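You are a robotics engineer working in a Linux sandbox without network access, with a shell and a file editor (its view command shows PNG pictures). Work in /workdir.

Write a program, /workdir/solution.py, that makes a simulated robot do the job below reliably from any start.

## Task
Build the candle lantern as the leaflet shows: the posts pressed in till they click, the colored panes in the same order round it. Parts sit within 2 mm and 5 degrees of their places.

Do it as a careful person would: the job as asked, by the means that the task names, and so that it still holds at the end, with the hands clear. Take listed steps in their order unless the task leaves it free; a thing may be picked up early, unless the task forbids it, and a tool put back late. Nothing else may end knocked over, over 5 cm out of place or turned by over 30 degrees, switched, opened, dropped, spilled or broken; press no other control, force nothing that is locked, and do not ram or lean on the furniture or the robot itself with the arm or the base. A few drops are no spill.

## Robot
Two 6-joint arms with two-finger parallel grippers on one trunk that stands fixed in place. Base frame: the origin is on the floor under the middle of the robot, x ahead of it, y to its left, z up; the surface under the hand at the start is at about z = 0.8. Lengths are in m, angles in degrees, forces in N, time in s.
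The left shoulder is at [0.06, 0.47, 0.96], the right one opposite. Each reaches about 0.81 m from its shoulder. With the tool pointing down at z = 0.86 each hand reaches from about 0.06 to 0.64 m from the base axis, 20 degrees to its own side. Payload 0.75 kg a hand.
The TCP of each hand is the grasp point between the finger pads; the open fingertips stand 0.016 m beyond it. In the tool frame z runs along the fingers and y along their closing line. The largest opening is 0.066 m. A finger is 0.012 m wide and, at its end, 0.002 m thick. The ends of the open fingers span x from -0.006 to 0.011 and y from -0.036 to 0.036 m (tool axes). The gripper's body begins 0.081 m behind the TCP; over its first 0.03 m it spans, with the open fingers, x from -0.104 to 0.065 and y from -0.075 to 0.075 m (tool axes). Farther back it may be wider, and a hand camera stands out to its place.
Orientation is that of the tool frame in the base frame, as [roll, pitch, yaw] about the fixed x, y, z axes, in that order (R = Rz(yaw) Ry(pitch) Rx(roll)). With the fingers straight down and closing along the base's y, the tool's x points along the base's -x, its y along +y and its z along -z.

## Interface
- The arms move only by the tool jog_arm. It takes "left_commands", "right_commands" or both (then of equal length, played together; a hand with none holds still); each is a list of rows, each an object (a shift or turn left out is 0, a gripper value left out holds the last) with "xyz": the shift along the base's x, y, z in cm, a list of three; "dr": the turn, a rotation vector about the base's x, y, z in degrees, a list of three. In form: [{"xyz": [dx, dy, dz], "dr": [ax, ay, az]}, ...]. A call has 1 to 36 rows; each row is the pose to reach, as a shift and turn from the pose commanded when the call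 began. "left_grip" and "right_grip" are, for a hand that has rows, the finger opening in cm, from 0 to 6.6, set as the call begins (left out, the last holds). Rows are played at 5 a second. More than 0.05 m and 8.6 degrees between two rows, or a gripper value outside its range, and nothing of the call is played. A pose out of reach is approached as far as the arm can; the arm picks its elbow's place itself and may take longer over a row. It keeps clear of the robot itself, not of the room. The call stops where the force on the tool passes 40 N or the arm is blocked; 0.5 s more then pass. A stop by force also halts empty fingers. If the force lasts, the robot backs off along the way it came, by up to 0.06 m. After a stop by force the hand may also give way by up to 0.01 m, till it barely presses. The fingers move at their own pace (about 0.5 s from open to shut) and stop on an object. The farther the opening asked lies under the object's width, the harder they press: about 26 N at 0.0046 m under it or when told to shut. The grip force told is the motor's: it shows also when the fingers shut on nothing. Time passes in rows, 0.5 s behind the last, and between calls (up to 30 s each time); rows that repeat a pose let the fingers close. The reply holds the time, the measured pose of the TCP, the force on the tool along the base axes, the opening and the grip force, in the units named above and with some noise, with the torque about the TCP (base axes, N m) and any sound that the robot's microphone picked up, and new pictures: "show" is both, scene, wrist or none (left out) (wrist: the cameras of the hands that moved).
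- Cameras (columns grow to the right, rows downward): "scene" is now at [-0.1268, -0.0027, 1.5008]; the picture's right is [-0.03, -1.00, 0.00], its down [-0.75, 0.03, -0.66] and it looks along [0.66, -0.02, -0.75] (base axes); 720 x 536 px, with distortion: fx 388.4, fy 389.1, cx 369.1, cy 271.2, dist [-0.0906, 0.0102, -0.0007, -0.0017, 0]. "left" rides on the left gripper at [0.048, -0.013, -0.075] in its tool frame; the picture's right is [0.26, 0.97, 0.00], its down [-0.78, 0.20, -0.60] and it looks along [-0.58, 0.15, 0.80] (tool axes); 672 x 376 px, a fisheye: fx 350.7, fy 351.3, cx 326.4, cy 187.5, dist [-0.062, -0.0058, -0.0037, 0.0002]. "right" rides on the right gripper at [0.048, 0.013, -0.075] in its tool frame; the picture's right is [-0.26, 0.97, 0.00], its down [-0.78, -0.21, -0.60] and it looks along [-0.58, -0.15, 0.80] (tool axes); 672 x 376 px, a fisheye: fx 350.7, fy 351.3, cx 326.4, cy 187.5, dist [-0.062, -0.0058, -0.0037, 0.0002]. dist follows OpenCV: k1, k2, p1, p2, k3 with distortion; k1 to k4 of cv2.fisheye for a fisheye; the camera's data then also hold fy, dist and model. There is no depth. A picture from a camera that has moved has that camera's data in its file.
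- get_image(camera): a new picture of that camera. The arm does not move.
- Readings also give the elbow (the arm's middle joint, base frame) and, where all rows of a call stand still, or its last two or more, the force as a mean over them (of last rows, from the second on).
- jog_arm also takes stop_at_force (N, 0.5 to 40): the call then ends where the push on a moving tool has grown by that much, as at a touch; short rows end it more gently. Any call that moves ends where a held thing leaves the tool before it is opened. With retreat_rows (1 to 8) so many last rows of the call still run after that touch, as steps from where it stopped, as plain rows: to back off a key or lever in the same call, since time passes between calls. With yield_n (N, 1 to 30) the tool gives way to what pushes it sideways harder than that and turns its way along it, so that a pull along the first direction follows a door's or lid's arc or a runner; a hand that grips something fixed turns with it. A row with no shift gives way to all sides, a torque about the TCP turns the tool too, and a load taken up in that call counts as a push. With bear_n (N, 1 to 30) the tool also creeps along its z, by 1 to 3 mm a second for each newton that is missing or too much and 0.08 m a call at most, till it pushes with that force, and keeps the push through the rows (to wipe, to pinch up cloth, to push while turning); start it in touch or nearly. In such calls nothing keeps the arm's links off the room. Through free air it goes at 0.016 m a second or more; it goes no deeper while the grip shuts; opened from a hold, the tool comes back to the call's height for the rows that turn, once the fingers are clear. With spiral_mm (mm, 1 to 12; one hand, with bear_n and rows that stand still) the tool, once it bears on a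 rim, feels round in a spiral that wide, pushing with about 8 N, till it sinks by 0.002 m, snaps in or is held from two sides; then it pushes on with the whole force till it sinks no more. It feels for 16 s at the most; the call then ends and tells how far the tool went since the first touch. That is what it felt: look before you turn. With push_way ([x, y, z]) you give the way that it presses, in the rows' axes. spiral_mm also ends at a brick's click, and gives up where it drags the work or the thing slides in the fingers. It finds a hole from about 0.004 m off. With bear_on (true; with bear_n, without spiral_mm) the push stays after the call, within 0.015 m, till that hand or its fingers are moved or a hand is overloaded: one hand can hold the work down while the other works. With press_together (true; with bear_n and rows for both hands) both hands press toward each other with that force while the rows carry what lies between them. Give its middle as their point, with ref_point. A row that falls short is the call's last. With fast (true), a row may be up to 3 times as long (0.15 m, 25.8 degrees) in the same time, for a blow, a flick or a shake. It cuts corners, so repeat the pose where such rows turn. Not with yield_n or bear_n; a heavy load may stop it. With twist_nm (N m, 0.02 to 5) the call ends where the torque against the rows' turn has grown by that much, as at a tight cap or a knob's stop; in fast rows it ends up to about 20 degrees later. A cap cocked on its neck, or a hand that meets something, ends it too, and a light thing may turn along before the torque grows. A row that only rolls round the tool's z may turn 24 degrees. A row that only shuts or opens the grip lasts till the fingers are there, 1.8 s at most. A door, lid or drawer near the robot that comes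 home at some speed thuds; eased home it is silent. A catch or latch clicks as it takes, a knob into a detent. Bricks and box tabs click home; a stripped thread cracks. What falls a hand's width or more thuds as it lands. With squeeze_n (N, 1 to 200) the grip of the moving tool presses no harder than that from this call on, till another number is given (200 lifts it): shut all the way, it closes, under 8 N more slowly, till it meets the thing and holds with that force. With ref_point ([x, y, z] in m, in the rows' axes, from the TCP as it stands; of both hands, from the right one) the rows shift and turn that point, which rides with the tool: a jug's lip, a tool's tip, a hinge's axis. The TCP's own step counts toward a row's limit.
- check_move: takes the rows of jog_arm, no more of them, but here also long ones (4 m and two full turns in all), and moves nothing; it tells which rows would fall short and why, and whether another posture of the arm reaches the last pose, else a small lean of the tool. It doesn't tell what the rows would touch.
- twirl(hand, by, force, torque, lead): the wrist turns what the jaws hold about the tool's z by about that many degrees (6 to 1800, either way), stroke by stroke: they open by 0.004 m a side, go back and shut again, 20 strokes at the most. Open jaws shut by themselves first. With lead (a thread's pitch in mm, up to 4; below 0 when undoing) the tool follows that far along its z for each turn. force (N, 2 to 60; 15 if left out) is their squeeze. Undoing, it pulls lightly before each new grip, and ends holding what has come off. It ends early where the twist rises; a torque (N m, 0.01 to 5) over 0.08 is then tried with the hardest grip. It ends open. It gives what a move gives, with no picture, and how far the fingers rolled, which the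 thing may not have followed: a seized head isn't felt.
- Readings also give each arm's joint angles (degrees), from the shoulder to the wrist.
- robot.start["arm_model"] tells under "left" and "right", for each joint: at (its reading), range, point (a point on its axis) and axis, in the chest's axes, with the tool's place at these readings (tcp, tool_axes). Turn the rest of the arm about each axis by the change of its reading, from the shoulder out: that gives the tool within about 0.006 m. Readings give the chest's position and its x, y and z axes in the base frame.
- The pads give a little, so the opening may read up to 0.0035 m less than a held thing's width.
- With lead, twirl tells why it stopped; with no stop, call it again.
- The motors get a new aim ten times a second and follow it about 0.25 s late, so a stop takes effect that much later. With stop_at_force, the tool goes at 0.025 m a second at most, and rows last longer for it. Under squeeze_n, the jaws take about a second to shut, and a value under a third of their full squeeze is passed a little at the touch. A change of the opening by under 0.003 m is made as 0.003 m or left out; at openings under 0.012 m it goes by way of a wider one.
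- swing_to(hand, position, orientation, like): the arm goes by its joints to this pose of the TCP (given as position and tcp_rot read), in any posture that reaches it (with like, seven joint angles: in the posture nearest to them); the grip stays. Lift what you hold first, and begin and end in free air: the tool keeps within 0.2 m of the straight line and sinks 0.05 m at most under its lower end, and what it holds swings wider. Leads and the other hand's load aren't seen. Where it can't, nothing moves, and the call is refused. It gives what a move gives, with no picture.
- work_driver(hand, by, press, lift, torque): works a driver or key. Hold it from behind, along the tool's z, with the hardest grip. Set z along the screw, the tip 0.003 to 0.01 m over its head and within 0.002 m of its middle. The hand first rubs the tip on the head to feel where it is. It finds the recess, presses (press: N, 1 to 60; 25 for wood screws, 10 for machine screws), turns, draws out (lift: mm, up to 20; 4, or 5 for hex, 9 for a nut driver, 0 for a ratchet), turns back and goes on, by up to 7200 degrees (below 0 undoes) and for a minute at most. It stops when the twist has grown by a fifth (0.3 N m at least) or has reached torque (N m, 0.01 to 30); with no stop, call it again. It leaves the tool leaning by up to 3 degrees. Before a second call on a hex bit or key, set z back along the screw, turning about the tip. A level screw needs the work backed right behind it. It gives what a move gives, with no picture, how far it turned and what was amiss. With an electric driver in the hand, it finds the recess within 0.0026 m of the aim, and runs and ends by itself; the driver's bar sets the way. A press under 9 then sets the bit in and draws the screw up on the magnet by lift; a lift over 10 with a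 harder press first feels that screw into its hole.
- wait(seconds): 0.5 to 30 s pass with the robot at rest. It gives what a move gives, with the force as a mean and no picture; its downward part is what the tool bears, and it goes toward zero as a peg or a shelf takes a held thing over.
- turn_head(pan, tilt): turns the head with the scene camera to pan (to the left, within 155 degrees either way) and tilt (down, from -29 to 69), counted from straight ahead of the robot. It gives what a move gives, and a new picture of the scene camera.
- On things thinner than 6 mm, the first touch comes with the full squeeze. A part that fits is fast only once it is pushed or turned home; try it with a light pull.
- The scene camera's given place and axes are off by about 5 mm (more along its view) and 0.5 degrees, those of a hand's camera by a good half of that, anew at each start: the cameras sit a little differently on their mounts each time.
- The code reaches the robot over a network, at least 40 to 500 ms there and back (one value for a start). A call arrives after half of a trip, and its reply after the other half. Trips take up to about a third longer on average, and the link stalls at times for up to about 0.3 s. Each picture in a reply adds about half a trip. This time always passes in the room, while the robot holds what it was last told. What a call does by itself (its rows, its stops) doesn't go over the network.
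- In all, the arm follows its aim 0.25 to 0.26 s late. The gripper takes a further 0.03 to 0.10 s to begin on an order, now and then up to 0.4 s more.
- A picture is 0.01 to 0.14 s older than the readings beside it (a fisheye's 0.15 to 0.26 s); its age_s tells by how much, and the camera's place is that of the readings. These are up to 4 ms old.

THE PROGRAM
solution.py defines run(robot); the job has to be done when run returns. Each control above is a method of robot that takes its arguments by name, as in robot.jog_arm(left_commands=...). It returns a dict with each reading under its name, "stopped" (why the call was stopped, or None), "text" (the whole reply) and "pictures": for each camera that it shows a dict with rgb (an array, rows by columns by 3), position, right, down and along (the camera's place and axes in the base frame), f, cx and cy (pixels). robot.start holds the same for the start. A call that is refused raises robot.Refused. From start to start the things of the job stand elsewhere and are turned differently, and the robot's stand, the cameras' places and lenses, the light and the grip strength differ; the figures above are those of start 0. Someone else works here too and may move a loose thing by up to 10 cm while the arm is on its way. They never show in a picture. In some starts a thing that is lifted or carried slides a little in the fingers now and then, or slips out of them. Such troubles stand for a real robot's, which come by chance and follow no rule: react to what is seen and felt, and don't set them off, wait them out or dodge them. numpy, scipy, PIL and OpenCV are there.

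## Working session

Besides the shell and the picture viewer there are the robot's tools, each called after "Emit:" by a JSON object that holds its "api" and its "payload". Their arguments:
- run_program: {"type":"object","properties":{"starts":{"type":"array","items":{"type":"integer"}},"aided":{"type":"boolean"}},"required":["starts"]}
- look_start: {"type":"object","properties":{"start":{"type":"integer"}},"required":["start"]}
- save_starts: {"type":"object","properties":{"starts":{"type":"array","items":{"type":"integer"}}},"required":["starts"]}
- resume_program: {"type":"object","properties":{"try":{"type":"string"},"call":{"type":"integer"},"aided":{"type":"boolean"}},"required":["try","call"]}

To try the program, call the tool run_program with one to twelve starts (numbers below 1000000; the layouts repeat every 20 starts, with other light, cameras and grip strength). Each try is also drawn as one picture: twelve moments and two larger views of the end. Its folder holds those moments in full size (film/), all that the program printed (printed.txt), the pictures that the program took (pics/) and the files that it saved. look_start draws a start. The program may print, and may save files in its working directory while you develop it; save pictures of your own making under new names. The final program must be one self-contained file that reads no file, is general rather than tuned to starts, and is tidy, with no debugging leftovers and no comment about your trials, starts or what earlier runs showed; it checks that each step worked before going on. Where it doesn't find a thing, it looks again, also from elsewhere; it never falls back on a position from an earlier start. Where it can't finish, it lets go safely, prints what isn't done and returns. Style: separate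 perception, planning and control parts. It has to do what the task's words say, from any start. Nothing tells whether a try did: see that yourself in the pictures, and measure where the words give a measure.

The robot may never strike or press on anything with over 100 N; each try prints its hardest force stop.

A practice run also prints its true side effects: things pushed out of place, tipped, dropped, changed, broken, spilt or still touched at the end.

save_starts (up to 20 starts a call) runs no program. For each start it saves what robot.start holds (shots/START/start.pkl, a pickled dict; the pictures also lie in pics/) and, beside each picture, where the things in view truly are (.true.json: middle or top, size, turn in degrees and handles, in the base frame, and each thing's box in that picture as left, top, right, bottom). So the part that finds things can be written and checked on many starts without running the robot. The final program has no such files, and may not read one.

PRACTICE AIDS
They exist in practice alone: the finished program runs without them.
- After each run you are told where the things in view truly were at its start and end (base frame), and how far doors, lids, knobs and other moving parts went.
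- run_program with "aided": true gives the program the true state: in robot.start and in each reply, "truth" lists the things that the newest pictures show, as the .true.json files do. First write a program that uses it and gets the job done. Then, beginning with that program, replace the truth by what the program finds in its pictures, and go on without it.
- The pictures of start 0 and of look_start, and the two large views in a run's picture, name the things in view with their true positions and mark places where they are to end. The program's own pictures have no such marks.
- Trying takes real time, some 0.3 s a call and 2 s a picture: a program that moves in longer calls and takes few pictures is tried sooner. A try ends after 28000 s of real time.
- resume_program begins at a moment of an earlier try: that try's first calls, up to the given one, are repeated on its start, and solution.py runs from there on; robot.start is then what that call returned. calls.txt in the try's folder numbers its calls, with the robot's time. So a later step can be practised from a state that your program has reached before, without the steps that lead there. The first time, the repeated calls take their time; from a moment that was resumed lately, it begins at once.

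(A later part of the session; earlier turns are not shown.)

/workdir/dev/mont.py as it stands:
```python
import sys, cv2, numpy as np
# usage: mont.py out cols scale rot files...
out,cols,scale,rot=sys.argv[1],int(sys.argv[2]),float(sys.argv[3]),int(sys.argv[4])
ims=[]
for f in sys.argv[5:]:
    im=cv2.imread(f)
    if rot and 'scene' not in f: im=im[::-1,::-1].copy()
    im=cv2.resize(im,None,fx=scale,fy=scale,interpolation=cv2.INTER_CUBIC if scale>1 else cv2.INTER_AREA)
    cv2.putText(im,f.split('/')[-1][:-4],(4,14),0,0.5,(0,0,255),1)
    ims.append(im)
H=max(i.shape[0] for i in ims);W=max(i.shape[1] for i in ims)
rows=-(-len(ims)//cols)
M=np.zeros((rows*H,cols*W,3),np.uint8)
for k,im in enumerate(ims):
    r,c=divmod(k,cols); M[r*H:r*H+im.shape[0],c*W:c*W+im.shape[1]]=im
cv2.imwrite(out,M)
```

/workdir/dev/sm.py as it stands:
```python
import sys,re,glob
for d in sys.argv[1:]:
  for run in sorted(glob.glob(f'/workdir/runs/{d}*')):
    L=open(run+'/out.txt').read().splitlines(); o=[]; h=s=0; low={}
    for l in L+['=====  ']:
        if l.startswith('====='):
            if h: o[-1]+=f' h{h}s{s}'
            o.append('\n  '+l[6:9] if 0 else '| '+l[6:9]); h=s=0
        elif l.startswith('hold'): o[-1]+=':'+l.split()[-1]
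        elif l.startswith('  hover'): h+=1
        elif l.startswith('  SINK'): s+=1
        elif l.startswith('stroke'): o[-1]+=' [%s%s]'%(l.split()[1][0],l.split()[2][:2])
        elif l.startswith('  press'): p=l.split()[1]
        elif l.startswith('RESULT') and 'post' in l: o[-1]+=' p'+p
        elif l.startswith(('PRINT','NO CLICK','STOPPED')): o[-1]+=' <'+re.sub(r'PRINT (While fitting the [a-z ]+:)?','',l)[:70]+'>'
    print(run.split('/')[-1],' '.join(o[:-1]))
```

Emit:
{"api": "run_program", "payload": {"starts": [58,52,3,5,9,15,16,20,22,24,26,27], "aided": true}}

```text
start 58: the program ran to its end; ended at 986 s after 459 calls; force stops 0; side effects: none; picture: runs/025_start58/film.png
truly, at the start (base frame, m): lantern plinth middle [0.352, 0.117, 0.809], turned -155.0 degrees; votive candle middle [0.281, 0.25, 0.832], turned 76.0 degrees; blue pane middle [0.338, -0.25, 0.857], turned -88.0 degrees; pink pane middle [0.438, -0.247, 0.857], turned -88.0 degrees; yellow pane middle [0.288, -0.251, 0.857], turned -88.0 degrees; green pane middle [0.388, -0.249, 0.857], turned -88.0 degrees; lantern top middle [0.396, -0.111, 0.836], turned -107.0 degrees; grooved post middle [0.431, 0.487, 0.87], turned -89.0 degrees; grooved post middle [0.432, 0.417, 0.87], turned -89.0 degrees; grooved post middle [0.433, 0.347, 0.87], turned -89.0 degrees; grooved post middle [0.434, 0.277, 0.87], turned -89.0 degrees; pane board middle [0.361, -0.184, 0.81], turned -88.0 degrees; self-inking stamp middle [0.55, 0.27, 0.835], turned -90.0 degrees; post board middle [0.378, 0.381, 0.81], turned -89.0 degrees; open ink pad middle [0.555, 0.16, 0.807], turned -90.0 degrees; leaflet middle [0.608, -0.14, 0.933], turned -90.0 degrees
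truly, at the end (base frame, m): lantern plinth middle [0.337, 0.057, 0.809], turned -169.0 degrees; blue pane middle [0.385, 0.066, 0.867], turned 101.0 degrees; pink pane middle [0.329, 0.105, 0.867], turned 11.0 degrees; yellow pane middle [0.346, 0.01, 0.867], turned 11.0 degrees; green pane middle [0.291, 0.049, 0.867], turned -79.0 degrees; lantern top middle [0.337, 0.057, 0.947], turned -79.0 degrees; grooved post middle [0.299, 0.001, 0.869], turned -79.0 degrees; grooved post middle [0.281, 0.095, 0.869], turned -78.0 degrees; grooved post middle [0.393, 0.019, 0.869], turned -79.0 degrees; grooved post middle [0.375, 0.114, 0.869], turned 11.0 degrees; post board middle [0.377, 0.382, 0.81], turned -89.0 degrees; gift tag middle [0.57, 0.585, 0.8], turned -95.0 degrees; paper creaser middle [0.574, 0.515, 0.803], turned -86.0 degrees; gift tag middle [0.58, 0.665, 0.8], turned -84.0 degrees; rubber stamp middle [0.55, 0.43, 0.834], turned -90.0 degrees; card blank middle [0.57, 0.805, 0.8], turned -94.0 degrees
END 985.5 left []

start 52: the program ran to its end; ended at 995 s after 493 calls; force stops 0; side effects: none; picture: runs/025_start52/film.png
truly, at the start (base frame, m): lantern plinth middle [0.346, 0.075, 0.809], turned -56.0 degrees; votive candle middle [0.523, 0.437, 0.819], turned 98.0 degrees; blue pane middle [0.352, -0.278, 0.857], turned -93.0 degrees; pink pane middle [0.451, -0.283, 0.857], turned -93.0 degrees; yellow pane middle [0.302, -0.275, 0.857], turned -93.0 degrees; green pane middle [0.402, -0.28, 0.857], turned -93.0 degrees; lantern top middle [0.306, -0.144, 0.836], turned 79.0 degrees; grooved post middle [0.435, 0.464, 0.87], turned -91.0 degrees; grooved post middle [0.434, 0.394, 0.87], turned -91.0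 degrees; grooved post middle [0.433, 0.324, 0.87], turned -91.0 degrees; grooved post middle [0.432, 0.254, 0.87], turned -91.0 degrees; pane board middle [0.38, -0.214, 0.81], turned -93.0 degrees; leaflet middle [0.608, -0.19, 0.933], turned -90.0 degrees; open ink pad middle [0.555, 0.11, 0.807], turned -90.0 degrees; self-inking stamp middle [0.55, 0.22, 0.835], turned -90.0 degrees; post board middle [0.379, 0.36, 0.81], turned -91.0 degrees
truly, at the end (base frame, m): lantern plinth middle [0.346, 0.03, 0.809], turned -83.0 degrees; blue pane middle [0.34, 0.078, 0.867], turned 7.0 degrees; pink pane middle [0.298, 0.025, 0.867], turned -83.0 degrees; yellow pane middle [0.393, 0.036, 0.867], turned 97.0 degrees; green pane middle [0.352, -0.017, 0.867], turned -173.0 degrees; lantern top middle [0.345, 0.03, 0.947], turned -173.0 degrees; grooved post middle [0.304, -0.023, 0.869], turned -83.0 degrees; grooved post middle [0.293, 0.073, 0.869], turned -83.0 degrees; grooved post middle [0.399, -0.012, 0.869], turned -83.0 degrees; grooved post middle [0.388, 0.084, 0.869], turned 7.0 degrees; post board middle [0.377, 0.361, 0.81], turned -91.0 degrees; gift tag middle [0.57, 0.535, 0.8], turned -95.0 degrees; gift tag middle [0.58, 0.615, 0.8], turned -84.0 degrees; paper creaser middle [0.575, 0.468, 0.803], turned -90.0 degrees; card blank middle [0.57, 0.755, 0.8], turned -94.0 degrees; rubber stamp middle [0.549, 0.38, 0.834], turned -91.0 degrees
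While fitting the candle: the candle is out of reach.
While fitting the candle: the candle is out of reach.
While fitting the yellow pane: the yellow pane is not seen in the hand.
END 995.3 left []

start 3: the program ran to its end; ended at 1035 s after 405 calls; force stops 0; side effects: none; picture: runs/025_start3/film.png
truly, at the start (base frame, m): lantern plinth middle [0.369, 0.091, 0.809], turned -1.0 degrees; votive candle middle [0.38, 0.504, 0.832], turned -63.0 degrees; blue pane middle [0.35, -0.294, 0.857], turned -93.0 degrees; pink pane middle [0.449, -0.3, 0.857], turned -93.0 degrees; yellow pane middle [0.3, -0.292, 0.857], turned -93.0 degrees; green pane middle [0.399, -0.297, 0.857], turned -93.0 degrees; lantern top middle [0.336, -0.107, 0.836], turned 99.0 degrees; grooved post middle [0.429, 0.454, 0.87], turned -88.0 degrees; grooved post middle [0.432, 0.384, 0.87], turned -88.0 degrees; grooved post middle [0.435, 0.314, 0.87], turned -88.0 degrees; grooved post middle [0.437, 0.245, 0.87], turned -88.0 degrees; pane board middle [0.378, -0.231, 0.81], turned -93.0 degrees; self-inking stamp middle [0.55, 0.22, 0.835], turned -90.0 degrees; post board middle [0.378, 0.347, 0.81], turned -88.0 degrees; rubber stamp middle [0.55, 0.3, 0.834], turned -90.0 degrees; open ink pad middle [0.555, 0.11, 0.807], turned -90.0 degrees
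truly, at the end (base frame, m): lantern plinth middle [0.345, 0.028, 0.809], turned 7.0 degrees; blue pane middle [0.34, 0.076, 0.867], turned 7.0 degrees; pink pane middle [0.297, 0.022, 0.867], turned -83.0 degrees; yellow pane middle [0.392, 0.033, 0.867], turned 97.0 degrees; green pane middle [0.351, -0.02, 0.867], turned -173.0 degrees; lantern top middle [0.345, 0.028, 0.947], turned -173.0 degrees; grooved post middle [0.303, -0.025, 0.869], turned -83.0 degrees; grooved post middle [0.291, 0.07, 0.869], turned -82.0 degrees; grooved post middle [0.398, -0.014, 0.869], turned 98.0 degrees; grooved post middle [0.387, 0.081, 0.869], turned -83.0 degrees; post board middle [0.378, 0.347, 0.81], turned -88.0 degrees; gift tag middle [0.57, 0.535, 0.8], turned -95.0 degrees; gift tag middle [0.58, 0.615, 0.8], turned -84.0 degrees; paper creaser middle [0.574, 0.465, 0.803], turned -86.0 degrees; card blank middle [0.57, 0.755, 0.8], turned -94.0 degrees; rubber stamp middle [0.55, 0.38, 0.834], turned -90.0 degrees
END 1034.4 left []

start 5: the program ran to its end; ended at 896 s after 460 calls; force stops 0; side effects: none; picture: runs/025_start5/film.png
truly, at the start (base frame, m): lantern plinth middle [0.325, 0.028, 0.809], turned 176.0 degrees; votive candle middle [0.291, 0.442, 0.832], turned -27.0 degrees; blue pane middle [0.338, -0.339, 0.857], turned -95.0 degrees; pink pane middle [0.437, -0.348, 0.857], turned -95.0 degrees; yellow pane middle [0.288, -0.334, 0.857], turned -95.0 degrees; green pane middle [0.387, -0.343, 0.857], turned -95.0 degrees; lantern top middle [0.398, -0.142, 0.836], turned 87.0 degrees; grooved post middle [0.411, 0.45, 0.87], turned -89.0 degrees; grooved post middle [0.412, 0.38, 0.87], turned -89.0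 degrees; grooved post middle [0.412, 0.31, 0.87], turned -89.0 degrees; grooved post middle [0.413, 0.24, 0.87], turned -89.0 degrees; pane board middle [0.369, -0.276, 0.81], turned -95.0 degrees; post board middle [0.357, 0.344, 0.81], turned -89.0 degrees; leaflet middle [0.608, -0.24, 0.933], turned -90.0 degrees; self-inking stamp middle [0.55, 0.17, 0.835], turned -90.0 degrees; open ink pad middle [0.555, 0.06, 0.807], turned -90.0 degrees
truly, at the end (base frame, m): lantern plinth middle [0.327, -0.005, 0.809], turned -169.0 degrees; blue pane middle [0.28, -0.015, 0.867], turned 101.0 degrees; pink pane middle [0.337, -0.052, 0.867], turned 11.0 degrees; yellow pane middle [0.319, 0.042, 0.867], turned 11.0 degrees; green pane middle [0.374, 0.003, 0.867], turned -79.0 degrees; lantern top middle [0.328, -0.006, 0.947], turned 101.0 degrees; grooved post middle [0.29, -0.062, 0.869], turned -78.0 degrees; grooved post middle [0.271, 0.032, 0.869], turned -80.0 degrees; grooved post middle [0.384, -0.043, 0.869], turned 99.0 degrees; grooved post middle [0.365, 0.051, 0.869], turned -79.0 degrees; post board middle [0.357, 0.344, 0.81], turned -89.0 degrees; gift tag middle [0.58, 0.565, 0.8], turned -84.0 degrees; gift tag middle [0.57, 0.485, 0.8], turned -95.0 degrees; card blank middle [0.57, 0.705, 0.8], turned -94.0 degrees; pane board middle [0.366, -0.276, 0.81], turned -96.0 degrees; paper creaser middle [0.574, 0.415, 0.803], turned -86.0 degrees
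END 895.9 left []

start 9: the program ran to its end; ended at 941 s after 438 calls; force stops 0; side effects: none; picture: runs/025_start9/film.png
truly, at the start (base frame, m): lantern plinth middle [0.412, -0.011, 0.809], turned 107.0 degrees; votive candle middle [0.448, 0.425, 0.829], turned 81.0 degrees; blue pane middle [0.389, -0.425, 0.857], turned -90.0 degrees; pink pane middle [0.489, -0.425, 0.857], turned -90.0 degrees; yellow pane middle [0.339, -0.425, 0.857], turned -90.0 degrees; green pane middle [0.439, -0.425, 0.857], turned -90.0 degrees; lantern top middle [0.443, -0.221, 0.836], turned 167.0 degrees; grooved post middle [0.469, 0.356, 0.87], turned -88.0 degrees; grooved post middle [0.472, 0.286, 0.87], turned -88.0 degrees; grooved post middle [0.474, 0.216, 0.87], turned -88.0 degrees; grooved post middle [0.477, 0.146, 0.87], turned -88.0 degrees; pane board middle [0.414, -0.36, 0.81], turned -90.0 degrees; card blank middle [0.62, 0.655, 0.8], turned -94.0 degrees; leaflet middle [0.658, -0.29, 0.933], turned -90.0 degrees; gift tag middle [0.63, 0.515, 0.8], turned -84.0 degrees; booklet middle [0.64, 0.815, 0.801], turned -87.0 degrees
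truly, at the end (base frame, m): lantern plinth middle [0.373, -0.068, 0.809], turned 94.0 degrees; blue pane middle [0.369, -0.02, 0.867], turned -176.0 degrees; pink pane middle [0.325, -0.071, 0.867], turned 94.0 degrees; yellow pane middle [0.42, -0.065, 0.867], turned 94.0 degrees; green pane middle [0.375, -0.117, 0.867], turned -176.0 degrees; lantern top middle [0.372, -0.068, 0.947], turned 4.0 degrees; grooved post middle [0.424, -0.113, 0.869], turned -177.0 degrees; grooved post middle [0.328, -0.119, 0.869], turned 94.0 degrees; grooved post middle [0.418, -0.017, 0.869], turned 4.0 degrees; grooved post middle [0.322, -0.023, 0.869], turned 94.0 degrees; pane board middle [0.411, -0.36, 0.81], turned -91.0 degrees; card blank middle [0.62, 0.655, 0.8], turned -94.0 degrees; gift tag middle [0.63, 0.515, 0.8], turned -84.0 degrees
truly, parts that move: calculator three key slides from 0 (shut) to 2 (open) mm: -0 at the start, -0 to -0 on the way, -0 at the end; calculator times key slides from 0 (shut) to 2 (open) mm: -0 at the start, -0 to -0 on the way, -0 at the end
END 941.4 left []

start 15: the program ran to its end; ended at 1091 s after 452 calls; force stops 0; side effects: none; picture: runs/025_start15/film.png
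truly, at the start (base frame, m): lantern plinth middle [0.424, 0.091, 0.809], turned -33.0 degrees; votive candle middle [0.379, 0.397, 0.832], turned -40.0 degrees; blue pane middle [0.389, -0.29, 0.857], turned -93.0 degrees; pink pane middle [0.489, -0.295, 0.857], turned -93.0 degrees; yellow pane middle [0.339, -0.287, 0.857], turned -93.0 degrees; green pane middle [0.439, -0.292, 0.857], turned -93.0 degrees; lantern top middle [0.459, -0.097, 0.836], turned -107.0 degrees; grooved post middle [0.454, 0.484, 0.87], turned -90.0 degrees; grooved post middle [0.454, 0.414, 0.87], turned -90.0 degrees; grooved post middle [0.454, 0.344, 0.87], turned -90.0 degrees; grooved post middle [0.455, 0.274, 0.87], turned -90.0 degrees; post board middle [0.399, 0.379, 0.81], turned -90.0 degrees; pane board middle [0.417, -0.226, 0.81], turned -93.0 degrees; self-inking stamp middle [0.6, 0.22, 0.835], turned -90.0 degrees; rubber stamp middle [0.6, 0.3, 0.834], turned -90.0 degrees; open ink pad middle [0.605, 0.11, 0.807], turned -90.0 degrees
truly, at the end (base frame, m): lantern plinth middle [0.38, 0.052, 0.809], turned -75.0 degrees; blue pane middle [0.426, 0.065, 0.867], turned -75.0 degrees; pink pane middle [0.367, 0.099, 0.867], turned -165.0 degrees; yellow pane middle [0.392, 0.006, 0.867], turned 15.0 degrees; green pane middle [0.334, 0.04, 0.867], turned -75.0 degrees; lantern top middle [0.379, 0.051, 0.947], turned -75.0 degrees; grooved post middle [0.346, -0.006, 0.869], turned -165.0 degrees; grooved post middle [0.321, 0.087, 0.869], turned 15.0 degrees; grooved post middle [0.438, 0.018, 0.869], turned 105.0 degrees; grooved post middle [0.414, 0.111, 0.869], turned -75.0 degrees; post board middle [0.399, 0.379, 0.81], turned -90.0 degrees; gift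 tag middle [0.62, 0.535, 0.8], turned -95.0 degrees; gift tag middle [0.63, 0.615, 0.8], turned -84.0 degrees
END 1091.0 left []

start 16: the program ran to its end; ended at 851 s after 416 calls; force stops 0; side effects: none; picture: runs/025_start16/film.png
truly, at the start (base frame, m): lantern plinth middle [0.419, 0.062, 0.809], turned -102.0 degrees; votive candle middle [0.409, 0.299, 0.832], turned 20.0 degrees; blue pane middle [0.407, -0.301, 0.857], turned -90.0 degrees; pink pane middle [0.507, -0.301, 0.857], turned -90.0 degrees; yellow pane middle [0.357, -0.301, 0.857], turned -90.0 degrees; green pane middle [0.457, -0.301, 0.857], turned -90.0 degrees; lantern top middle [0.357, -0.169, 0.836], turned 97.0 degrees; grooved post middle [0.456, 0.455, 0.87], turned -88.0 degrees; grooved post middle [0.458, 0.385, 0.87], turned -88.0 degrees; grooved post middle [0.46, 0.315, 0.87], turned -88.0 degrees; grooved post middle [0.462, 0.245, 0.87], turned -88.0 degrees; pane board middle [0.432, -0.236, 0.81], turned -90.0 degrees; post board middle [0.404, 0.349, 0.81], turned -88.0 degrees; self-inking stamp middle [0.6, 0.22, 0.835], turned -90.0 degrees; leaflet middle [0.658, -0.19, 0.933], turned -90.0 degrees; open ink pad middle [0.605, 0.11, 0.807], turned -90.0 degrees
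truly, at the end (base frame, m): lantern plinth middle [0.376, 0.006, 0.809], turned -86.0 degrees; blue pane middle [0.328, 0.003, 0.867], turned -86.0 degrees; pink pane middle [0.38, -0.042, 0.867], turned -176.0 degrees; yellow pane middle [0.373, 0.054, 0.867], turned 4.0 degrees; green pane middle [0.424, 0.01, 0.867], turned -86.0 degrees; lantern top middle [0.377, 0.007, 0.947], turned 94.0 degrees; grooved post middle [0.428, -0.039, 0.869], turned -86.0 degrees; grooved post middle [0.332, -0.046, 0.869], turned 4.0 degrees; grooved post middle [0.421, 0.057, 0.869], turned 94.0 degrees; grooved post middle [0.325, 0.05, 0.869], turned 4.0 degrees; post board middle [0.404, 0.349, 0.81], turned -88.0 degrees; gift tag middle [0.62, 0.535, 0.8], turned -95.0 degrees; gift tag middle [0.63, 0.615, 0.8], turned -84.0 degrees; paper creaser middle [0.624, 0.465, 0.803], turned -86.0 degrees
END 850.5 left []

start 20: the program ran to its end; ended at 1115 s after 477 calls; force stops 0; side effects: none; picture: runs/025_start20/film.png
truly, at the start (base frame, m): lantern plinth middle [0.378, 0.016, 0.809], turned 165.0 degrees; votive candle middle [0.39, 0.34, 0.832], turned 149.0 degrees; blue pane middle [0.342, -0.324, 0.857], turned -91.0 degrees; pink pane middle [0.442, -0.325, 0.857], turned -91.0 degrees; yellow pane middle [0.292, -0.323, 0.857], turned -91.0 degrees; green pane middle [0.392, -0.325, 0.857], turned -91.0 degrees; lantern top middle [0.332, -0.189, 0.836], turned -172.0 degrees; grooved post middle [0.44, 0.415, 0.87], turned -92.0 degrees; grooved post middle [0.438, 0.345, 0.87], turned -92.0 degrees; grooved post middle [0.436, 0.275, 0.87], turned -92.0 degrees; grooved post middle [0.434, 0.205, 0.87], turned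 -92.0 degrees; self-inking stamp middle [0.55, 0.17, 0.835], turned -90.0 degrees; post board middle [0.382, 0.311, 0.81], turned -92.0 degrees; open ink pad middle [0.555, 0.06, 0.807], turned -90.0 degrees; pane board middle [0.368, -0.259, 0.81], turned -91.0 degrees; rubber stamp middle [0.55, 0.25, 0.834], turned -90.0 degrees
truly, at the end (base frame, m): lantern plinth middle [0.331, -0.023, 0.809], turned -179.0 degrees; blue pane middle [0.283, -0.024, 0.867], turned 91.0 degrees; pink pane middle [0.331, -0.071, 0.867], turned 1.0 degrees; yellow pane middle [0.33, 0.025, 0.867], turned 1.0 degrees; green pane middle [0.379, -0.022, 0.867], turned -89.0 degrees; lantern top middle [0.33, -0.023, 0.947], turned -89.0 degrees; grooved post middle [0.379, -0.07, 0.869], turned 92.0 degrees; grooved post middle [0.283, -0.072, 0.869], turned 1.0 degrees; grooved post middle [0.378, 0.026, 0.869], turned 1.0 degrees; grooved post middle [0.282, 0.024, 0.869], turned 1.0 degrees; gift tag middle [0.58, 0.565, 0.8], turned -84.0 degrees; card blank middle [0.57, 0.705, 0.8], turned -94.0 degrees; gift tag middle [0.57, 0.485, 0.8], turned -95.0 degrees; post board middle [0.381, 0.312, 0.81], turned -91.0 degrees; paper creaser middle [0.574, 0.415, 0.803], turned -86.0 degrees; pane board middle [0.367, -0.26, 0.81], turned -91.0 degrees
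END 1114.5 left []

start 22: the program ran to its end; ended at 965 s after 436 calls; force stops 0; side effects: none; picture: runs/025_start22/film.png
truly, at the start (base frame, m): lantern plinth middle [0.344, 0.0, 0.809], turned -109.0 degrees; votive candle middle [0.478, 0.087, 0.829], turned -142.0 degrees; blue pane middle [0.338, -0.387, 0.857], turned -95.0 degrees; pink pane middle [0.437, -0.395, 0.857], turned -95.0 degrees; yellow pane middle [0.288, -0.383, 0.857], turned -95.0 degrees; green pane middle [0.387, -0.391, 0.857], turned -95.0 degrees; lantern top middle [0.374, -0.243, 0.836], turned -95.0 degrees; grooved post middle [0.435, 0.365, 0.87], turned -90.0 degrees; grooved post middle [0.435, 0.295, 0.87], turned -90.0 degrees; grooved post middle [0.435, 0.225, 0.87], turned -90.0 degrees; grooved post middle [0.435, 0.155, 0.87], turned -90.0 degrees; pane board middle [0.368, -0.325, 0.81], turned -95.0 degrees; leaflet middle [0.608, -0.29, 0.933], turned -90.0 degrees; post board middle [0.38, 0.26, 0.81], turned -90.0 degrees; self-inking stamp middle [0.55, 0.12, 0.835], turned -90.0 degrees; rubber stamp middle [0.55, 0.2, 0.834], turned -90.0 degrees
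truly, at the end (base frame, m): lantern plinth middle [0.329, -0.05, 0.809], turned -95.0 degrees; blue pane middle [0.281, -0.045, 0.867], turned 85.0 degrees; pink pane middle [0.325, -0.097, 0.867], turned -5.0 degrees; yellow pane middle [0.334, -0.002, 0.867], turned -5.0 degrees; green pane middle [0.377, -0.054, 0.867], turned -95.0 degrees; lantern top middle [0.329, -0.05, 0.947], turned -95.0 degrees; grooved post middle [0.373, -0.102, 0.869], turned 175.0 degrees; grooved post middle [0.277, -0.094, 0.869], turned 85.0 degrees; grooved post middle [0.381, -0.006, 0.869], turned -5.0 degrees; grooved post middle [0.285, 0.002, 0.869], turned 86.0 degrees; pane board middle [0.365, -0.324, 0.81], turned -95.0 degrees; card blank middle [0.57, 0.655, 0.8], turned -94.0 degrees; gift tag middle [0.58, 0.515, 0.8], turned -84.0 degrees; gift tag middle [0.57, 0.435, 0.8], turned -95.0 degrees; post board middle [0.38, 0.26, 0.81], turned -90.0 degrees
truly, parts that move: calculator equals key slides from 0 (shut) to 2 (open) mm: -0 at the start, -0 to -0 on the way, -0 at the end; calculator plus key slides from 0 (shut) to 2 (open) mm: -0 at the start, -0 to -0 on the way, -0 at the end
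END 964.6 left []

start 24: the program ran to its end; ended at 843 s after 384 calls; force stops 0; side effects: none; picture: runs/025_start24/film.png
truly, at the start (base frame, m): lantern plinth middle [0.345, 0.08, 0.809], turned -114.0 degrees; votive candle middle [0.369, 0.306, 0.832], turned -104.0 degrees; blue pane middle [0.357, -0.27, 0.857], turned -89.0 degrees; pink pane middle [0.457, -0.269, 0.857], turned -89.0 degrees; yellow pane middle [0.307, -0.271, 0.857], turned -89.0 degrees; green pane middle [0.407, -0.269, 0.857], turned -89.0 degrees; lantern top middle [0.323, -0.105, 0.836], turned 135.0 degrees; grooved post middle [0.427, 0.495, 0.87], turned -91.0 degrees; grooved post middle [0.425, 0.425, 0.87], turned -91.0 degrees; grooved post middle [0.424, 0.355, 0.87], turned -91.0 degrees; grooved post middle [0.422, 0.285, 0.87], turned -91.0 degrees; pane board middle [0.381, -0.205, 0.81], turned -89.0 degrees; self-inking stamp middle [0.55, 0.22, 0.835], turned -90.0 degrees; open ink pad middle [0.555, 0.11, 0.807], turned -90.0 degrees; post board middle [0.369, 0.391, 0.81], turned -91.0 degrees; rubber stamp middle [0.55, 0.3, 0.834], turned -90.0 degrees
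truly, at the end (base frame, m): lantern plinth middle [0.393, 0.045, 0.809], turned -76.0 degrees; blue pane middle [0.381, 0.091, 0.867], turned 14.0 degrees; pink pane middle [0.347, 0.033, 0.867], turned -76.0 degrees; yellow pane middle [0.44, 0.057, 0.867], turned 104.0 degrees; green pane middle [0.405, -0.002, 0.867], turned -166.0 degrees; lantern top middle [0.394, 0.045, 0.947], turned -166.0 degrees; grooved post middle [0.452, 0.01, 0.869], turned 14.0 degrees; grooved post middle [0.359, -0.014, 0.869], turned 15.0 degrees; grooved post middle [0.428, 0.103, 0.869], turned 14.0 degrees; grooved post middle [0.335, 0.079, 0.869], turned 15.0 degrees; post board middle [0.368, 0.391, 0.81], turned -91.0 degrees; gift tag middle [0.57, 0.535, 0.8], turned -95.0 degrees; gift tag middle [0.58, 0.615, 0.8], turned -84.0 degrees; paper creaser middle [0.574, 0.465, 0.803], turned -86.0 degrees; card blank middle [0.57, 0.755, 0.8], turned -94.0 degrees; rubber stamp middle [0.55, 0.38, 0.834], turned -90.0 degrees
END 842.9 left []

start 26: the program ran to its end; ended at 998 s after 508 calls; force stops 0; side effects: none; picture: runs/025_start26/film.png
truly, at the start (base frame, m): lantern plinth middle [0.465, -0.051, 0.809], turned -168.0 degrees; votive candle middle [0.413, 0.131, 0.832], turned -179.0 degrees; blue pane middle [0.452, -0.414, 0.857], turned -93.0 degrees; pink pane middle [0.552, -0.42, 0.857], turned -93.0 degrees; yellow pane middle [0.402, -0.411, 0.857], turned -93.0 degrees; green pane middle [0.502, -0.417, 0.857], turned -93.0 degrees; lantern top middle [0.506, -0.252, 0.836], turned -64.0 degrees; grooved post middle [0.539, 0.339, 0.87], turned -90.0 degrees; grooved post middle [0.539, 0.269, 0.87], turned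 -90.0 degrees; grooved post middle [0.539, 0.199, 0.87], turned -90.0 degrees; grooved post middle [0.539, 0.129, 0.87], turned -90.0 degrees; pane board middle [0.48, -0.351, 0.81], turned -93.0 degrees; card blank middle [0.67, 0.605, 0.8], turned -94.0 degrees; booklet middle [0.69, 0.765, 0.801], turned -87.0 degrees; gift tag middle [0.68, 0.465, 0.8], turned -84.0 degrees; leaflet middle [0.708, -0.34, 0.933], turned -90.0 degrees
truly, at the end (base frame, m): lantern plinth middle [0.437, -0.105, 0.809], turned -3.0 degrees; blue pane middle [0.389, -0.102, 0.867], turned -93.0 degrees; pink pane middle [0.435, -0.153, 0.867], turned -3.0 degrees; yellow pane middle [0.439, -0.057, 0.867], turned 177.0 degrees; green pane middle [0.485, -0.106, 0.867], turned -93.0 degrees; lantern top middle [0.437, -0.105, 0.947], turned -93.0 degrees; grooved post middle [0.391, -0.054, 0.869], turned 88.0 degrees; grooved post middle [0.487, -0.059, 0.869], turned 88.0 degrees; grooved post middle [0.387, -0.15, 0.869], turned -3.0 degrees; grooved post middle [0.483, -0.155, 0.869], turned -92.0 degrees; pane board middle [0.48, -0.351, 0.81], turned -93.0 degrees
truly, parts that move: calculator equals key slides from 0 (shut) to 2 (open) mm: -0 at the start, -0 to -0 on the way, -0 at the end; calculator zero key slides from 0 (shut) to 2 (open) mm: -0 at the start, -0 to -0 on the way, -0 at the end
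END 997.9 left []

start 27: the program ran to its end; ended at 1230 s after 534 calls; force stops 0; side effects: none; picture: runs/025_start27/film.png
truly, at the start (base frame, m): lantern plinth middle [0.455, -0.069, 0.809], turned 14.0 degrees; votive candle middle [0.396, 0.137, 0.832], turned 32.0 degrees; blue pane middle [0.448, -0.444, 0.857], turned -88.0 degrees; pink pane middle [0.548, -0.441, 0.857], turned -88.0 degrees; yellow pane middle [0.398, -0.446, 0.857], turned -88.0 degrees; green pane middle [0.498, -0.443, 0.857], turned -88.0 degrees; lantern top middle [0.468, -0.297, 0.836], turned -88.0 degrees; grooved post middle [0.538, 0.328, 0.87], turned -91.0 degrees; grooved post middle [0.537, 0.258, 0.87], turned -91.0 degrees; grooved post middle [0.537, 0.188, 0.87], turned -91.0 degrees; grooved post middle [0.536, 0.118, 0.87], turned -91.0 degrees; pane board middle [0.471, -0.379, 0.81], turned -88.0 degrees; card blank middle [0.67, 0.605, 0.8], turned -94.0 degrees; leaflet middle [0.708, -0.34, 0.933], turned -90.0 degrees; booklet middle [0.69, 0.765, 0.801], turned -87.0 degrees; gift tag middle [0.68, 0.465, 0.8], turned -84.0 degrees
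truly, at the end (base frame, m): lantern plinth middle [0.436, -0.138, 0.809], turned 179.0 degrees; blue pane middle [0.436, -0.186, 0.867], turned 179.0 degrees; pink pane middle [0.484, -0.138, 0.867], turned -91.0 degrees; yellow pane middle [0.388, -0.137, 0.867], turned 89.0 degrees; green pane middle [0.437, -0.09, 0.867], turned 179.0 degrees; lantern top middle [0.436, -0.138, 0.947], turned -1.0 degrees; grooved post middle [0.389, -0.089, 0.869], turned 89.0 degrees; grooved post middle [0.485, -0.091, 0.869], turned -1.0 degrees; grooved post middle [0.387, -0.185, 0.869], turned 89.0 degrees; grooved post middle [0.483, -0.187, 0.869], turned -1.0 degrees; pane board middle [0.471, -0.379, 0.81], turned -88.0 degrees
truly, parts that move: calculator three key slides from 0 (shut) to 2 (open) mm: -0 at the start, -0 to -0 on the way, -0 at the end
While fitting the third post: the third post is not in its place.
END 1229.9 left []
```

```bash
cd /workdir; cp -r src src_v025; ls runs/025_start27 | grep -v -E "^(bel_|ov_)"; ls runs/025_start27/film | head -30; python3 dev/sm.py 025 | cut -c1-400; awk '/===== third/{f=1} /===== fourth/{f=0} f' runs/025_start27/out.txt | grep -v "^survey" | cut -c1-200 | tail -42
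```

```text
calls.txt
film
film.png
log.pkl
out.txt
pics
printed.txt
solution.py
00_0s.png
01_45s.png
02_92s.png
03_133s.png
04_193s.png
05_271s.png
06_443s.png
07_599s.png
08_743s.png
09_872s.png
10_1081s.png
11_1230s.png
025_start15 | can:0 h2s1 | fir:0 p8 h5s1 | sec:0 p12 h2s1 | thi:0 p16 h9s3 | fou:12 p16 h10s3 | pin [lth]:43 h2s1 | blu:43 h3s1 | gre:25 h4s1 | yel:15 h6s2 | top:25 <END 1091.0 left []> h2s1
025_start16 | can:7 h2s1 | fir:0 p8 h2s1 | sec:0 p8 h11s2 | thi:0 p16 h6s3 | fou:12 p8 h3s1 | pin [rth]:0 h3s1 | blu:15 h2s1 | gre:25 h4s1 | yel:35 h2s1 | top:20 <END 850.5 left []> h2s1
025_start20 | can [lpl]:7 h2s1 | fir:0 p16 h22s6 | sec:0 p20 h3s2 | thi:0 p16 h2s1 | fou:0 p8 h3s1 | pin [rth]:0 h2s1 | blu:0 h2s1 | gre:15 h5s1 | yel:15 h6s1 | top:0 <END 1114.5 left []> h2s1
025_start22 | can [lpl]:15 h2s1 | fir:0 p16 h7s2 | sec:0 p8 h6s1 | thi:0 p20 h3s2 | fou:12 p12 h3s1 | pin [rfo]:0 h2s1 | blu:0 h3s1 | gre:0 h2s1 | yel:15 h6s2 | top:0 <END 964.6 left []> h2s1
025_start24 | can:15 h2s1 | fir:0 p12 h2s1 | sec:0 p8 h2s1 | thi:0 p12 h2s1 | fou:0 p20 h2s1 | pin [rth]:15 h2s1 | blu:43 h4s1 | gre:15 h6s2 | yel:43 h2s1 | top:25 <END 842.9 left []> h2s1
025_start26 | can [lpl]:15 h2s1 | fir:0 p16 h6s1 | sec:12 p8 h10s3 | thi [rfi] [rse]:12 p12 h8s2 | fou:0 p16 h13s3 | pin [rse]:0 h2s1 | blu:0 h2s1 | gre:15 h3s1 | yel:15 h4s2 | top:0 <END 997.9 left []> h2s1
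025_start27 | can [lpl] [lpl]:15 h2s1 | fir:12 p24 h13s3 | sec:12 p20 h4s3 | thi:12 p16 p16 p16 p16 p16 < the third post is not in its place.> h3s2 | thi p16 | fou [rse]:0 p12 h12s2 | pin [rse]:0 h2s1 | blu:0 h2s1 | gre:0 h5s1 | yel:0 h6s1 | top:0 <END 1229.9 left []> h2s1
025_start3 | can:0 h2s1 | fir:0 p8 h3s2 | sec:0 p16 h3s1 | thi:0 p20 h7s2 | fou:0 p16 h4s1 | pin [rfo]:0 h2s1 | blu:35 h6s1 | gre:0 h2s1 | yel:25 h2s1 | top:20 <END 1034.4 left []> h2s1
025_start5 | can:15 h2s1 | fir:0 p16 h2s1 | sec:0 p20 h2s1 | thi:0 p16 h13s3 | fou:0 p12 h12s1 | pin [rfo]:0 h6s1 | blu:0 h2s1 | gre:15 h3s1 | yel:15 h3s1 | top:0 <END 895.9 left []> h2s1
025_start52 | can < the candle is out of reach.> | can < the candle is out of reach.> | can:60 h6s1 | fir:0 p12 h4s2 | sec:0 p12 h4s1 | thi:0 p8 h8s3 | fou:0 p16 h5s2 | pin [rfo]:0 h3s1 | blu:35 h6s1 | gre:0 h2s1 | yel:25 < the yellow pane is not seen in the hand.> h4s1 | yel h2s1 | top:20 <END 995.3 left []> h2s1
025_start58 | can:0 h2s1 | fir:0 p16 h4s1 | sec:0 p12 h3s2 | thi:0 p12 h18s4 | fou:0 p12 h8s1 | pin [rfo]:43 h3s1 | blu:35 h2s1 | gre:15 h4s1 | yel:15 h5s1 | top:25 <END 985.5 left []> h2s1
025_start9 | can [lpl]:0 h2s1 | fir:0 p16 h5s1 | sec:0 p12 h5s3 | thi:0 p16 h4s2 | fou:12 p8 h3s1 | pin [rth]:0 h5s1 | blu:15 h2s1 | gre:0 h3s1 | yel:15 h5s1 | top:0 <END 941.4 left []> h2s1
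  SINK [0. 0.] [[1.31, 0.75, 0.38], [1.31, 0.8, 0.46]] F [ 4.1 -5.6 10.2] free 2.3 q [ 56.31  56.1   35.45   7.77  77.42 -30.49]
  look 211 right plinth:134/0.92 third post:76/0.91
  look 212 left third post:279/0.90 plinth:116/1.00
  hover [[-0.02, -0.18, 5.1], [-0.02, -0.2, 5.17]] side 0.18 dq [-0.02  0.67 -0.91  0.    0.53  0.  ]
  SINK [0. 0.] [[-0.6, -0.32, -6.46], [-0.6, -0.32, -6.44]] F [ 1.  -2.1  1.5] free 2.6 q [ 56.29  56.11  36.6    7.81  76.75 -30.86]
  look 214 right plinth:126/0.90 third post:69/0.91
  look 215 left third post:281/0.94 plinth:114/1.00
  seen [[0.3, -0.25, -7.89], [0.3, -0.25, -7.77]]
  look 217 right plinth:126/0.91 third post:70/0.91
  look 218 left third post:279/0.93 plinth:108/0.99
lowered #218 t472 F [-3.2, 4.3, 0.5] w 0.0151 
[[0.57, 0.35, -3.45], [0.57, 0.33, -3.41]] release 0.0
  look 220 right plinth:124/0.87 third post:65/0.89
  look 221 left third post:279/0.91 plinth:110/1.00
lowered #221 t476 F [-3.3, 4.5, -0.7] w 0.0151 
[[0.17, -0.12, -9.05], [0.17, -0.11, -9.03]] release 0.0
  press 8 z -0.4 #222 t481 F [-1.0, 0.4, 9.2] w 0.0151 
  press 12 z -0.7 #223 t483 F [-2.2, 3.7, 13.1] w 0.0151 
  press 16 z -1.6 #224 t485 F [1.2, -1.9, 17.1] w 0.0151  ('heard', 'snap')
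  look 229 right plinth:158/0.94 third post:93/0.65
RESULT third post Sighting(points=93, match=0.6451612903225806) [1.95 2.21 0.89] mm [-0.1  0.6  1.8] deg ('true', [0.382, -0.055, 0.869], 177.0, 0, ('rel', [-47.5, -48.6, 0.5]))
view left cam [-0.08  0.12  0.18] tilt 10
  look 232 left plinth:315/0.93 third post:181/0.85
RESULT third post Sighting(points=181, match=0.8453038674033149) [2.86 1.96 1.29] mm [-0.4  0.5  1. ] deg ('true', [0.382, -0.055, 0.869], 177.0, 0, ('rel', [-47.5, -48.6, 0.5]))
view left cam [0.01 0.15 0.18] tilt 10
  look 234 left plinth:268/0.98 third post:182/0.25
RESULT third post Sighting(points=182, match=0.24725274725274726) [2.88 1.99 1.27] mm [-0.4  0.5  1. ] deg ('true', [0.382, -0.055, 0.869], 177.0, 0, ('rel', [-47.5, -48.6, 0.5]))
view left cam [-0.14  0.04  0.18] tilt 10
  look 236 left plinth:255/0.93 third post:111/0.39
RESULT third post Sighting(points=111, match=0.38738738738738737) [2.89 2.01 1.27] mm [-0.4  0.5  1. ] deg ('true', [0.382, -0.055, 0.869], 177.0, 0, ('rel', [-47.5, -48.6, 0.5]))
view left cam [-0.08  0.37  0.14] tilt 40
  look 238 left plinth:311/0.94 third post:82/0.91
RESULT third post Sighting(points=82, match=0.9146341463414634) [2.79 1.71 1.51] mm [-0.3  0.5  1.4] deg ('true', [0.382, -0.055, 0.869], 177.0, 0, ('rel', [-47.5, -48.6, 0.5]))
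PRINT While fitting the third post: the third post is not in its place.
===== third post
view left cam [-0.09  0.08  0.2 ] tilt 0
  look 244 left plinth:373/0.91 post mat:96/0.98 pane mat:49/0.69
view left cam [-0.11  0.01  0.2 ] tilt 0
  look 246 left plinth:350/0.89 post mat:164/0.98 pane mat:34/0.91
view left cam [-0.09  0.12  0.18] tilt 10
  look 248 left plinth:302/0.91 third post:171/0.96
RESULT third post Sighting(points=171, match=0.9649122807017544) [-0.87 -0.4  -1.68] mm [ 0.3 -0.5  0.3] deg ('true', [0.382, -0.055, 0.869], 177.0, 0, ('rel', [-47.5, -48.6, 0.5]))
```

```bash
cd /workdir && awk '/===== first/{f=1} !f' runs/025_start52/out.txt | cut -c1-330 | grep -v -E "hover|plinth:" | head -50; awk '/===== yellow/{f=1} f' runs/025_start52/out.txt | cut -c1-200 | sed -n 16,34p; grep -h inspected runs/024_start32/out.txt;  grep -h "hold candle" runs/024_start32/out.txt
```

```text
===== candle
survey {'post mat': '[386.87 366.75 808.  ] mm [0. 0. 0.] deg', 'pane mat': '[ 384.26 -209.74  808.  ] mm [ 0.  0. -3.] deg', 'plinth': '[351.35  78.15 818.  ] mm [ 0.  0. 34.] deg', 'top': '[ 308.55 -140.34  808.  ] mm [ 0.  0. 76.] deg', 'yellow pane': '[ 303.27 -270.17  808.  ] mm [ 0.  0. 87.] deg', 'green pane': '[ 400.12 -
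view left cam [-0.09  0.1   0.23] tilt 0
view left cam [-0.    0.14  0.23] tilt 0
view left cam [-0.13 -0.    0.23] tilt 0
  look 12 left candle:52/0.90 fourth post:98/0.89 third post:117/0.98
view left cam [-0.1   0.09  0.23] tilt 0
  look 14 left candle:58/0.98 fourth post:81/0.95 third post:18/0.94
inspected [507.1  434.43 818.18] mm [-5.7 95.   4.6] deg
PRINT While fitting the candle: the candle is out of reach.
===== candle
survey {'post mat': '[386.87 366.75 808.  ] mm [0. 0. 0.] deg', 'pane mat': '[ 384.27 -209.85  808.  ] mm [ 0.  0. -3.] deg', 'plinth': '[351.35  78.1  818.  ] mm [ 0.  0. 34.] deg', 'top': '[ 308.55 -140.39  808.  ] mm [ 0.  0. 76.] deg', 'yellow pane': '[ 303.27 -270.28  808.  ] mm [ 0.  0. 87.] deg', 'green pane': '[ 400.12 -
view left cam [-0.05  0.12  0.23] tilt 0
view left cam [-0.15  0.03  0.27] tilt 0
view left cam [-0.14 -0.    0.23] tilt 0
  look 24 left candle:55/0.87 fourth post:104/0.88 third post:124/0.98
view left cam [-0.13 -0.11  0.21] tilt 10
  look 26 left candle:50/0.96 fourth post:66/0.88 third post:169/0.95
inspected [509.06 435.27 817.35] mm [-5.7 92.1  5.4] deg
PRINT While fitting the candle: the candle is out of reach.
===== candle
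survey {'post mat': '[386.87 366.75 808.  ] mm [0. 0. 0.] deg', 'pane mat': '[ 384.27 -209.85  808.  ] mm [ 0.  0. -3.] deg', 'plinth': '[351.35  78.1  818.  ] mm [ 0.  0. 34.] deg', 'top': '[ 308.55 -140.39  808.  ] mm [ 0.  0. 76.] deg', 'yellow pane': '[ 303.27 -270.28  808.  ] mm [ 0.  0. 87.] deg', 'green pane': '[ 400.12 -
view left cam [-0.12  0.07  0.23] tilt 0
view left cam [-0.    0.13  0.23] tilt 0
view left cam [-0.13  0.11  0.21] tilt 10
  look 36 left candle:48/0.98 fourth post:133/0.98 third post:17/0.88
view left cam [-0.16 -0.06  0.2 ] tilt 10
  look 38 left candle:38/0.84 fourth post:168/0.97 third post:108/0.98
inspected [509.95 434.23 818.06] mm [-6.3 91.8  6. ] deg
hold candle [ 1.5  0.  34.6] mm [  0. -60.   0.] deg tilt 60
  look 40 left candle:98/0.84 fourth post:0/0.00 third post:0/0.00
  look 42 left candle:117/0.80 fourth post:0/0.00 third post:0/0.00
reach candle [  5.19   3.   -15.67] mm [ 0.7 -1.3  0.1] deg
gripped #44 t162 F [8.7, 0.6, 9.5] w 0.0348 
  look 46 left candle:141/0.77
held [10.99  0.41 -3.22] mm [ 0.7  2.  -0.1] deg
view right cam [ 0.05 -0.32  0.12] tilt 40
  SINK [0. 0.] [[1.53, 1.31, -7.16], [1.53, 1.31, -7.16]] F [-2.2  7.6  2.4] free 1.0 q [ 74.24  48.77  75.82 -55.66  89.39 131.11]
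  seen [[1.66, 1.25, -7.11], [1.66, 1.25, -7.11]]
lowered #77 t207 F [-1.8, 6.3, 0.1] w 0.0348 
[[0.18, 0.52, -10.34], [0.18, 0.52, -10.34]] release 0.0
RESULT candle Sighting(points=38, match=0.9473684210526315) [-0.15  0.28 -0.16] mm [-0.5 -0.4 -0. ] deg ('true', [0.345, 0.075, 0.831], 109.0, 0, ('rel', [-0.6, -0.8, -11.0]))
  look 410 left plinth:346/0.96 yellow pane:114/0.95
  look 411 right yellow pane:106/0.91 plinth:55/0.89
  hover [[-2.14, -0.25, 5.49], [-2.14, 0.18, 4.4]] side 1.52 dq [-0.14 -0.25  0.58  0.   -0.14  0.  ]
  look 413 left plinth:343/0.92 yellow pane:112/0.95
  look 414 right yellow pane:107/0.92 plinth:82/0.91
  hover [[-0.59, 0.38, 3.09], [-0.6, 0.8, 2.03]] side 1.15 dq [ 0.39 -0.21  0.07 -0.92 -0.03  0.67]
  look 416 left plinth:344/0.92 yellow pane:112/0.96
  look 417 right yellow pane:106/0.92 plinth:58/0.95
  hover [[-0.21, -0.79, 2.79], [-0.21, -0.26, 2.45]] side 0.35 dq [-0.03 -0.14  0.21  0.   -0.2   0.  ]
  SINK [0. 0.] [[0.59, -1.6, -9.29], [0.59, -1.32, -8.99]] F [-5.7 -5.9 -1.3] free 2.4 q [ 47.69  33.68  56.03  26.08  69.7  -53.95]
  look 419 left plinth:336/0.93 yellow pane:91/0.95
  look 420 right yellow pane:103/0.93 plinth:85/0.95
  seen [[0.62, -0.45, -10.43], [0.61, -0.08, -9.32]]
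  look 422 left plinth:302/0.95 yellow pane:8/0.00
  look 423 right yellow pane:9/0.00 plinth:219/0.92
  look 424 right yellow pane:9/0.00 plinth:218/0.92
PRINT While fitting the yellow pane: the yellow pane is not seen in the hand.
===== yellow pane
survey {'post mat': '[387.21 367.81 808.  ] mm [0. 0. 0.] deg', 'pane mat': '[ 383.82 -208.84  808.  ] mm [ 0.  0. -4.] deg', 'plinth': '[349.53  28.89 818.  ] mm [0. 0. 5.] deg', 'top': '[ 307.95 -13
inspected [507.98 438.76 817.66] mm [-6.1 91.7  5.9] deg
hold candle [ 1.5  0.  34.6] mm [  0. -60.   0.] deg tilt 60
```

```bash
cd /workdir && R=runs/025_start52; python3 dev/mont.py tmp/m.png 2 0.62 0 $(ls $R/ov_0*_left.jpg | sed -n '3p;4p;11p;12p;13p;14p')
```

```text
(no output)
```

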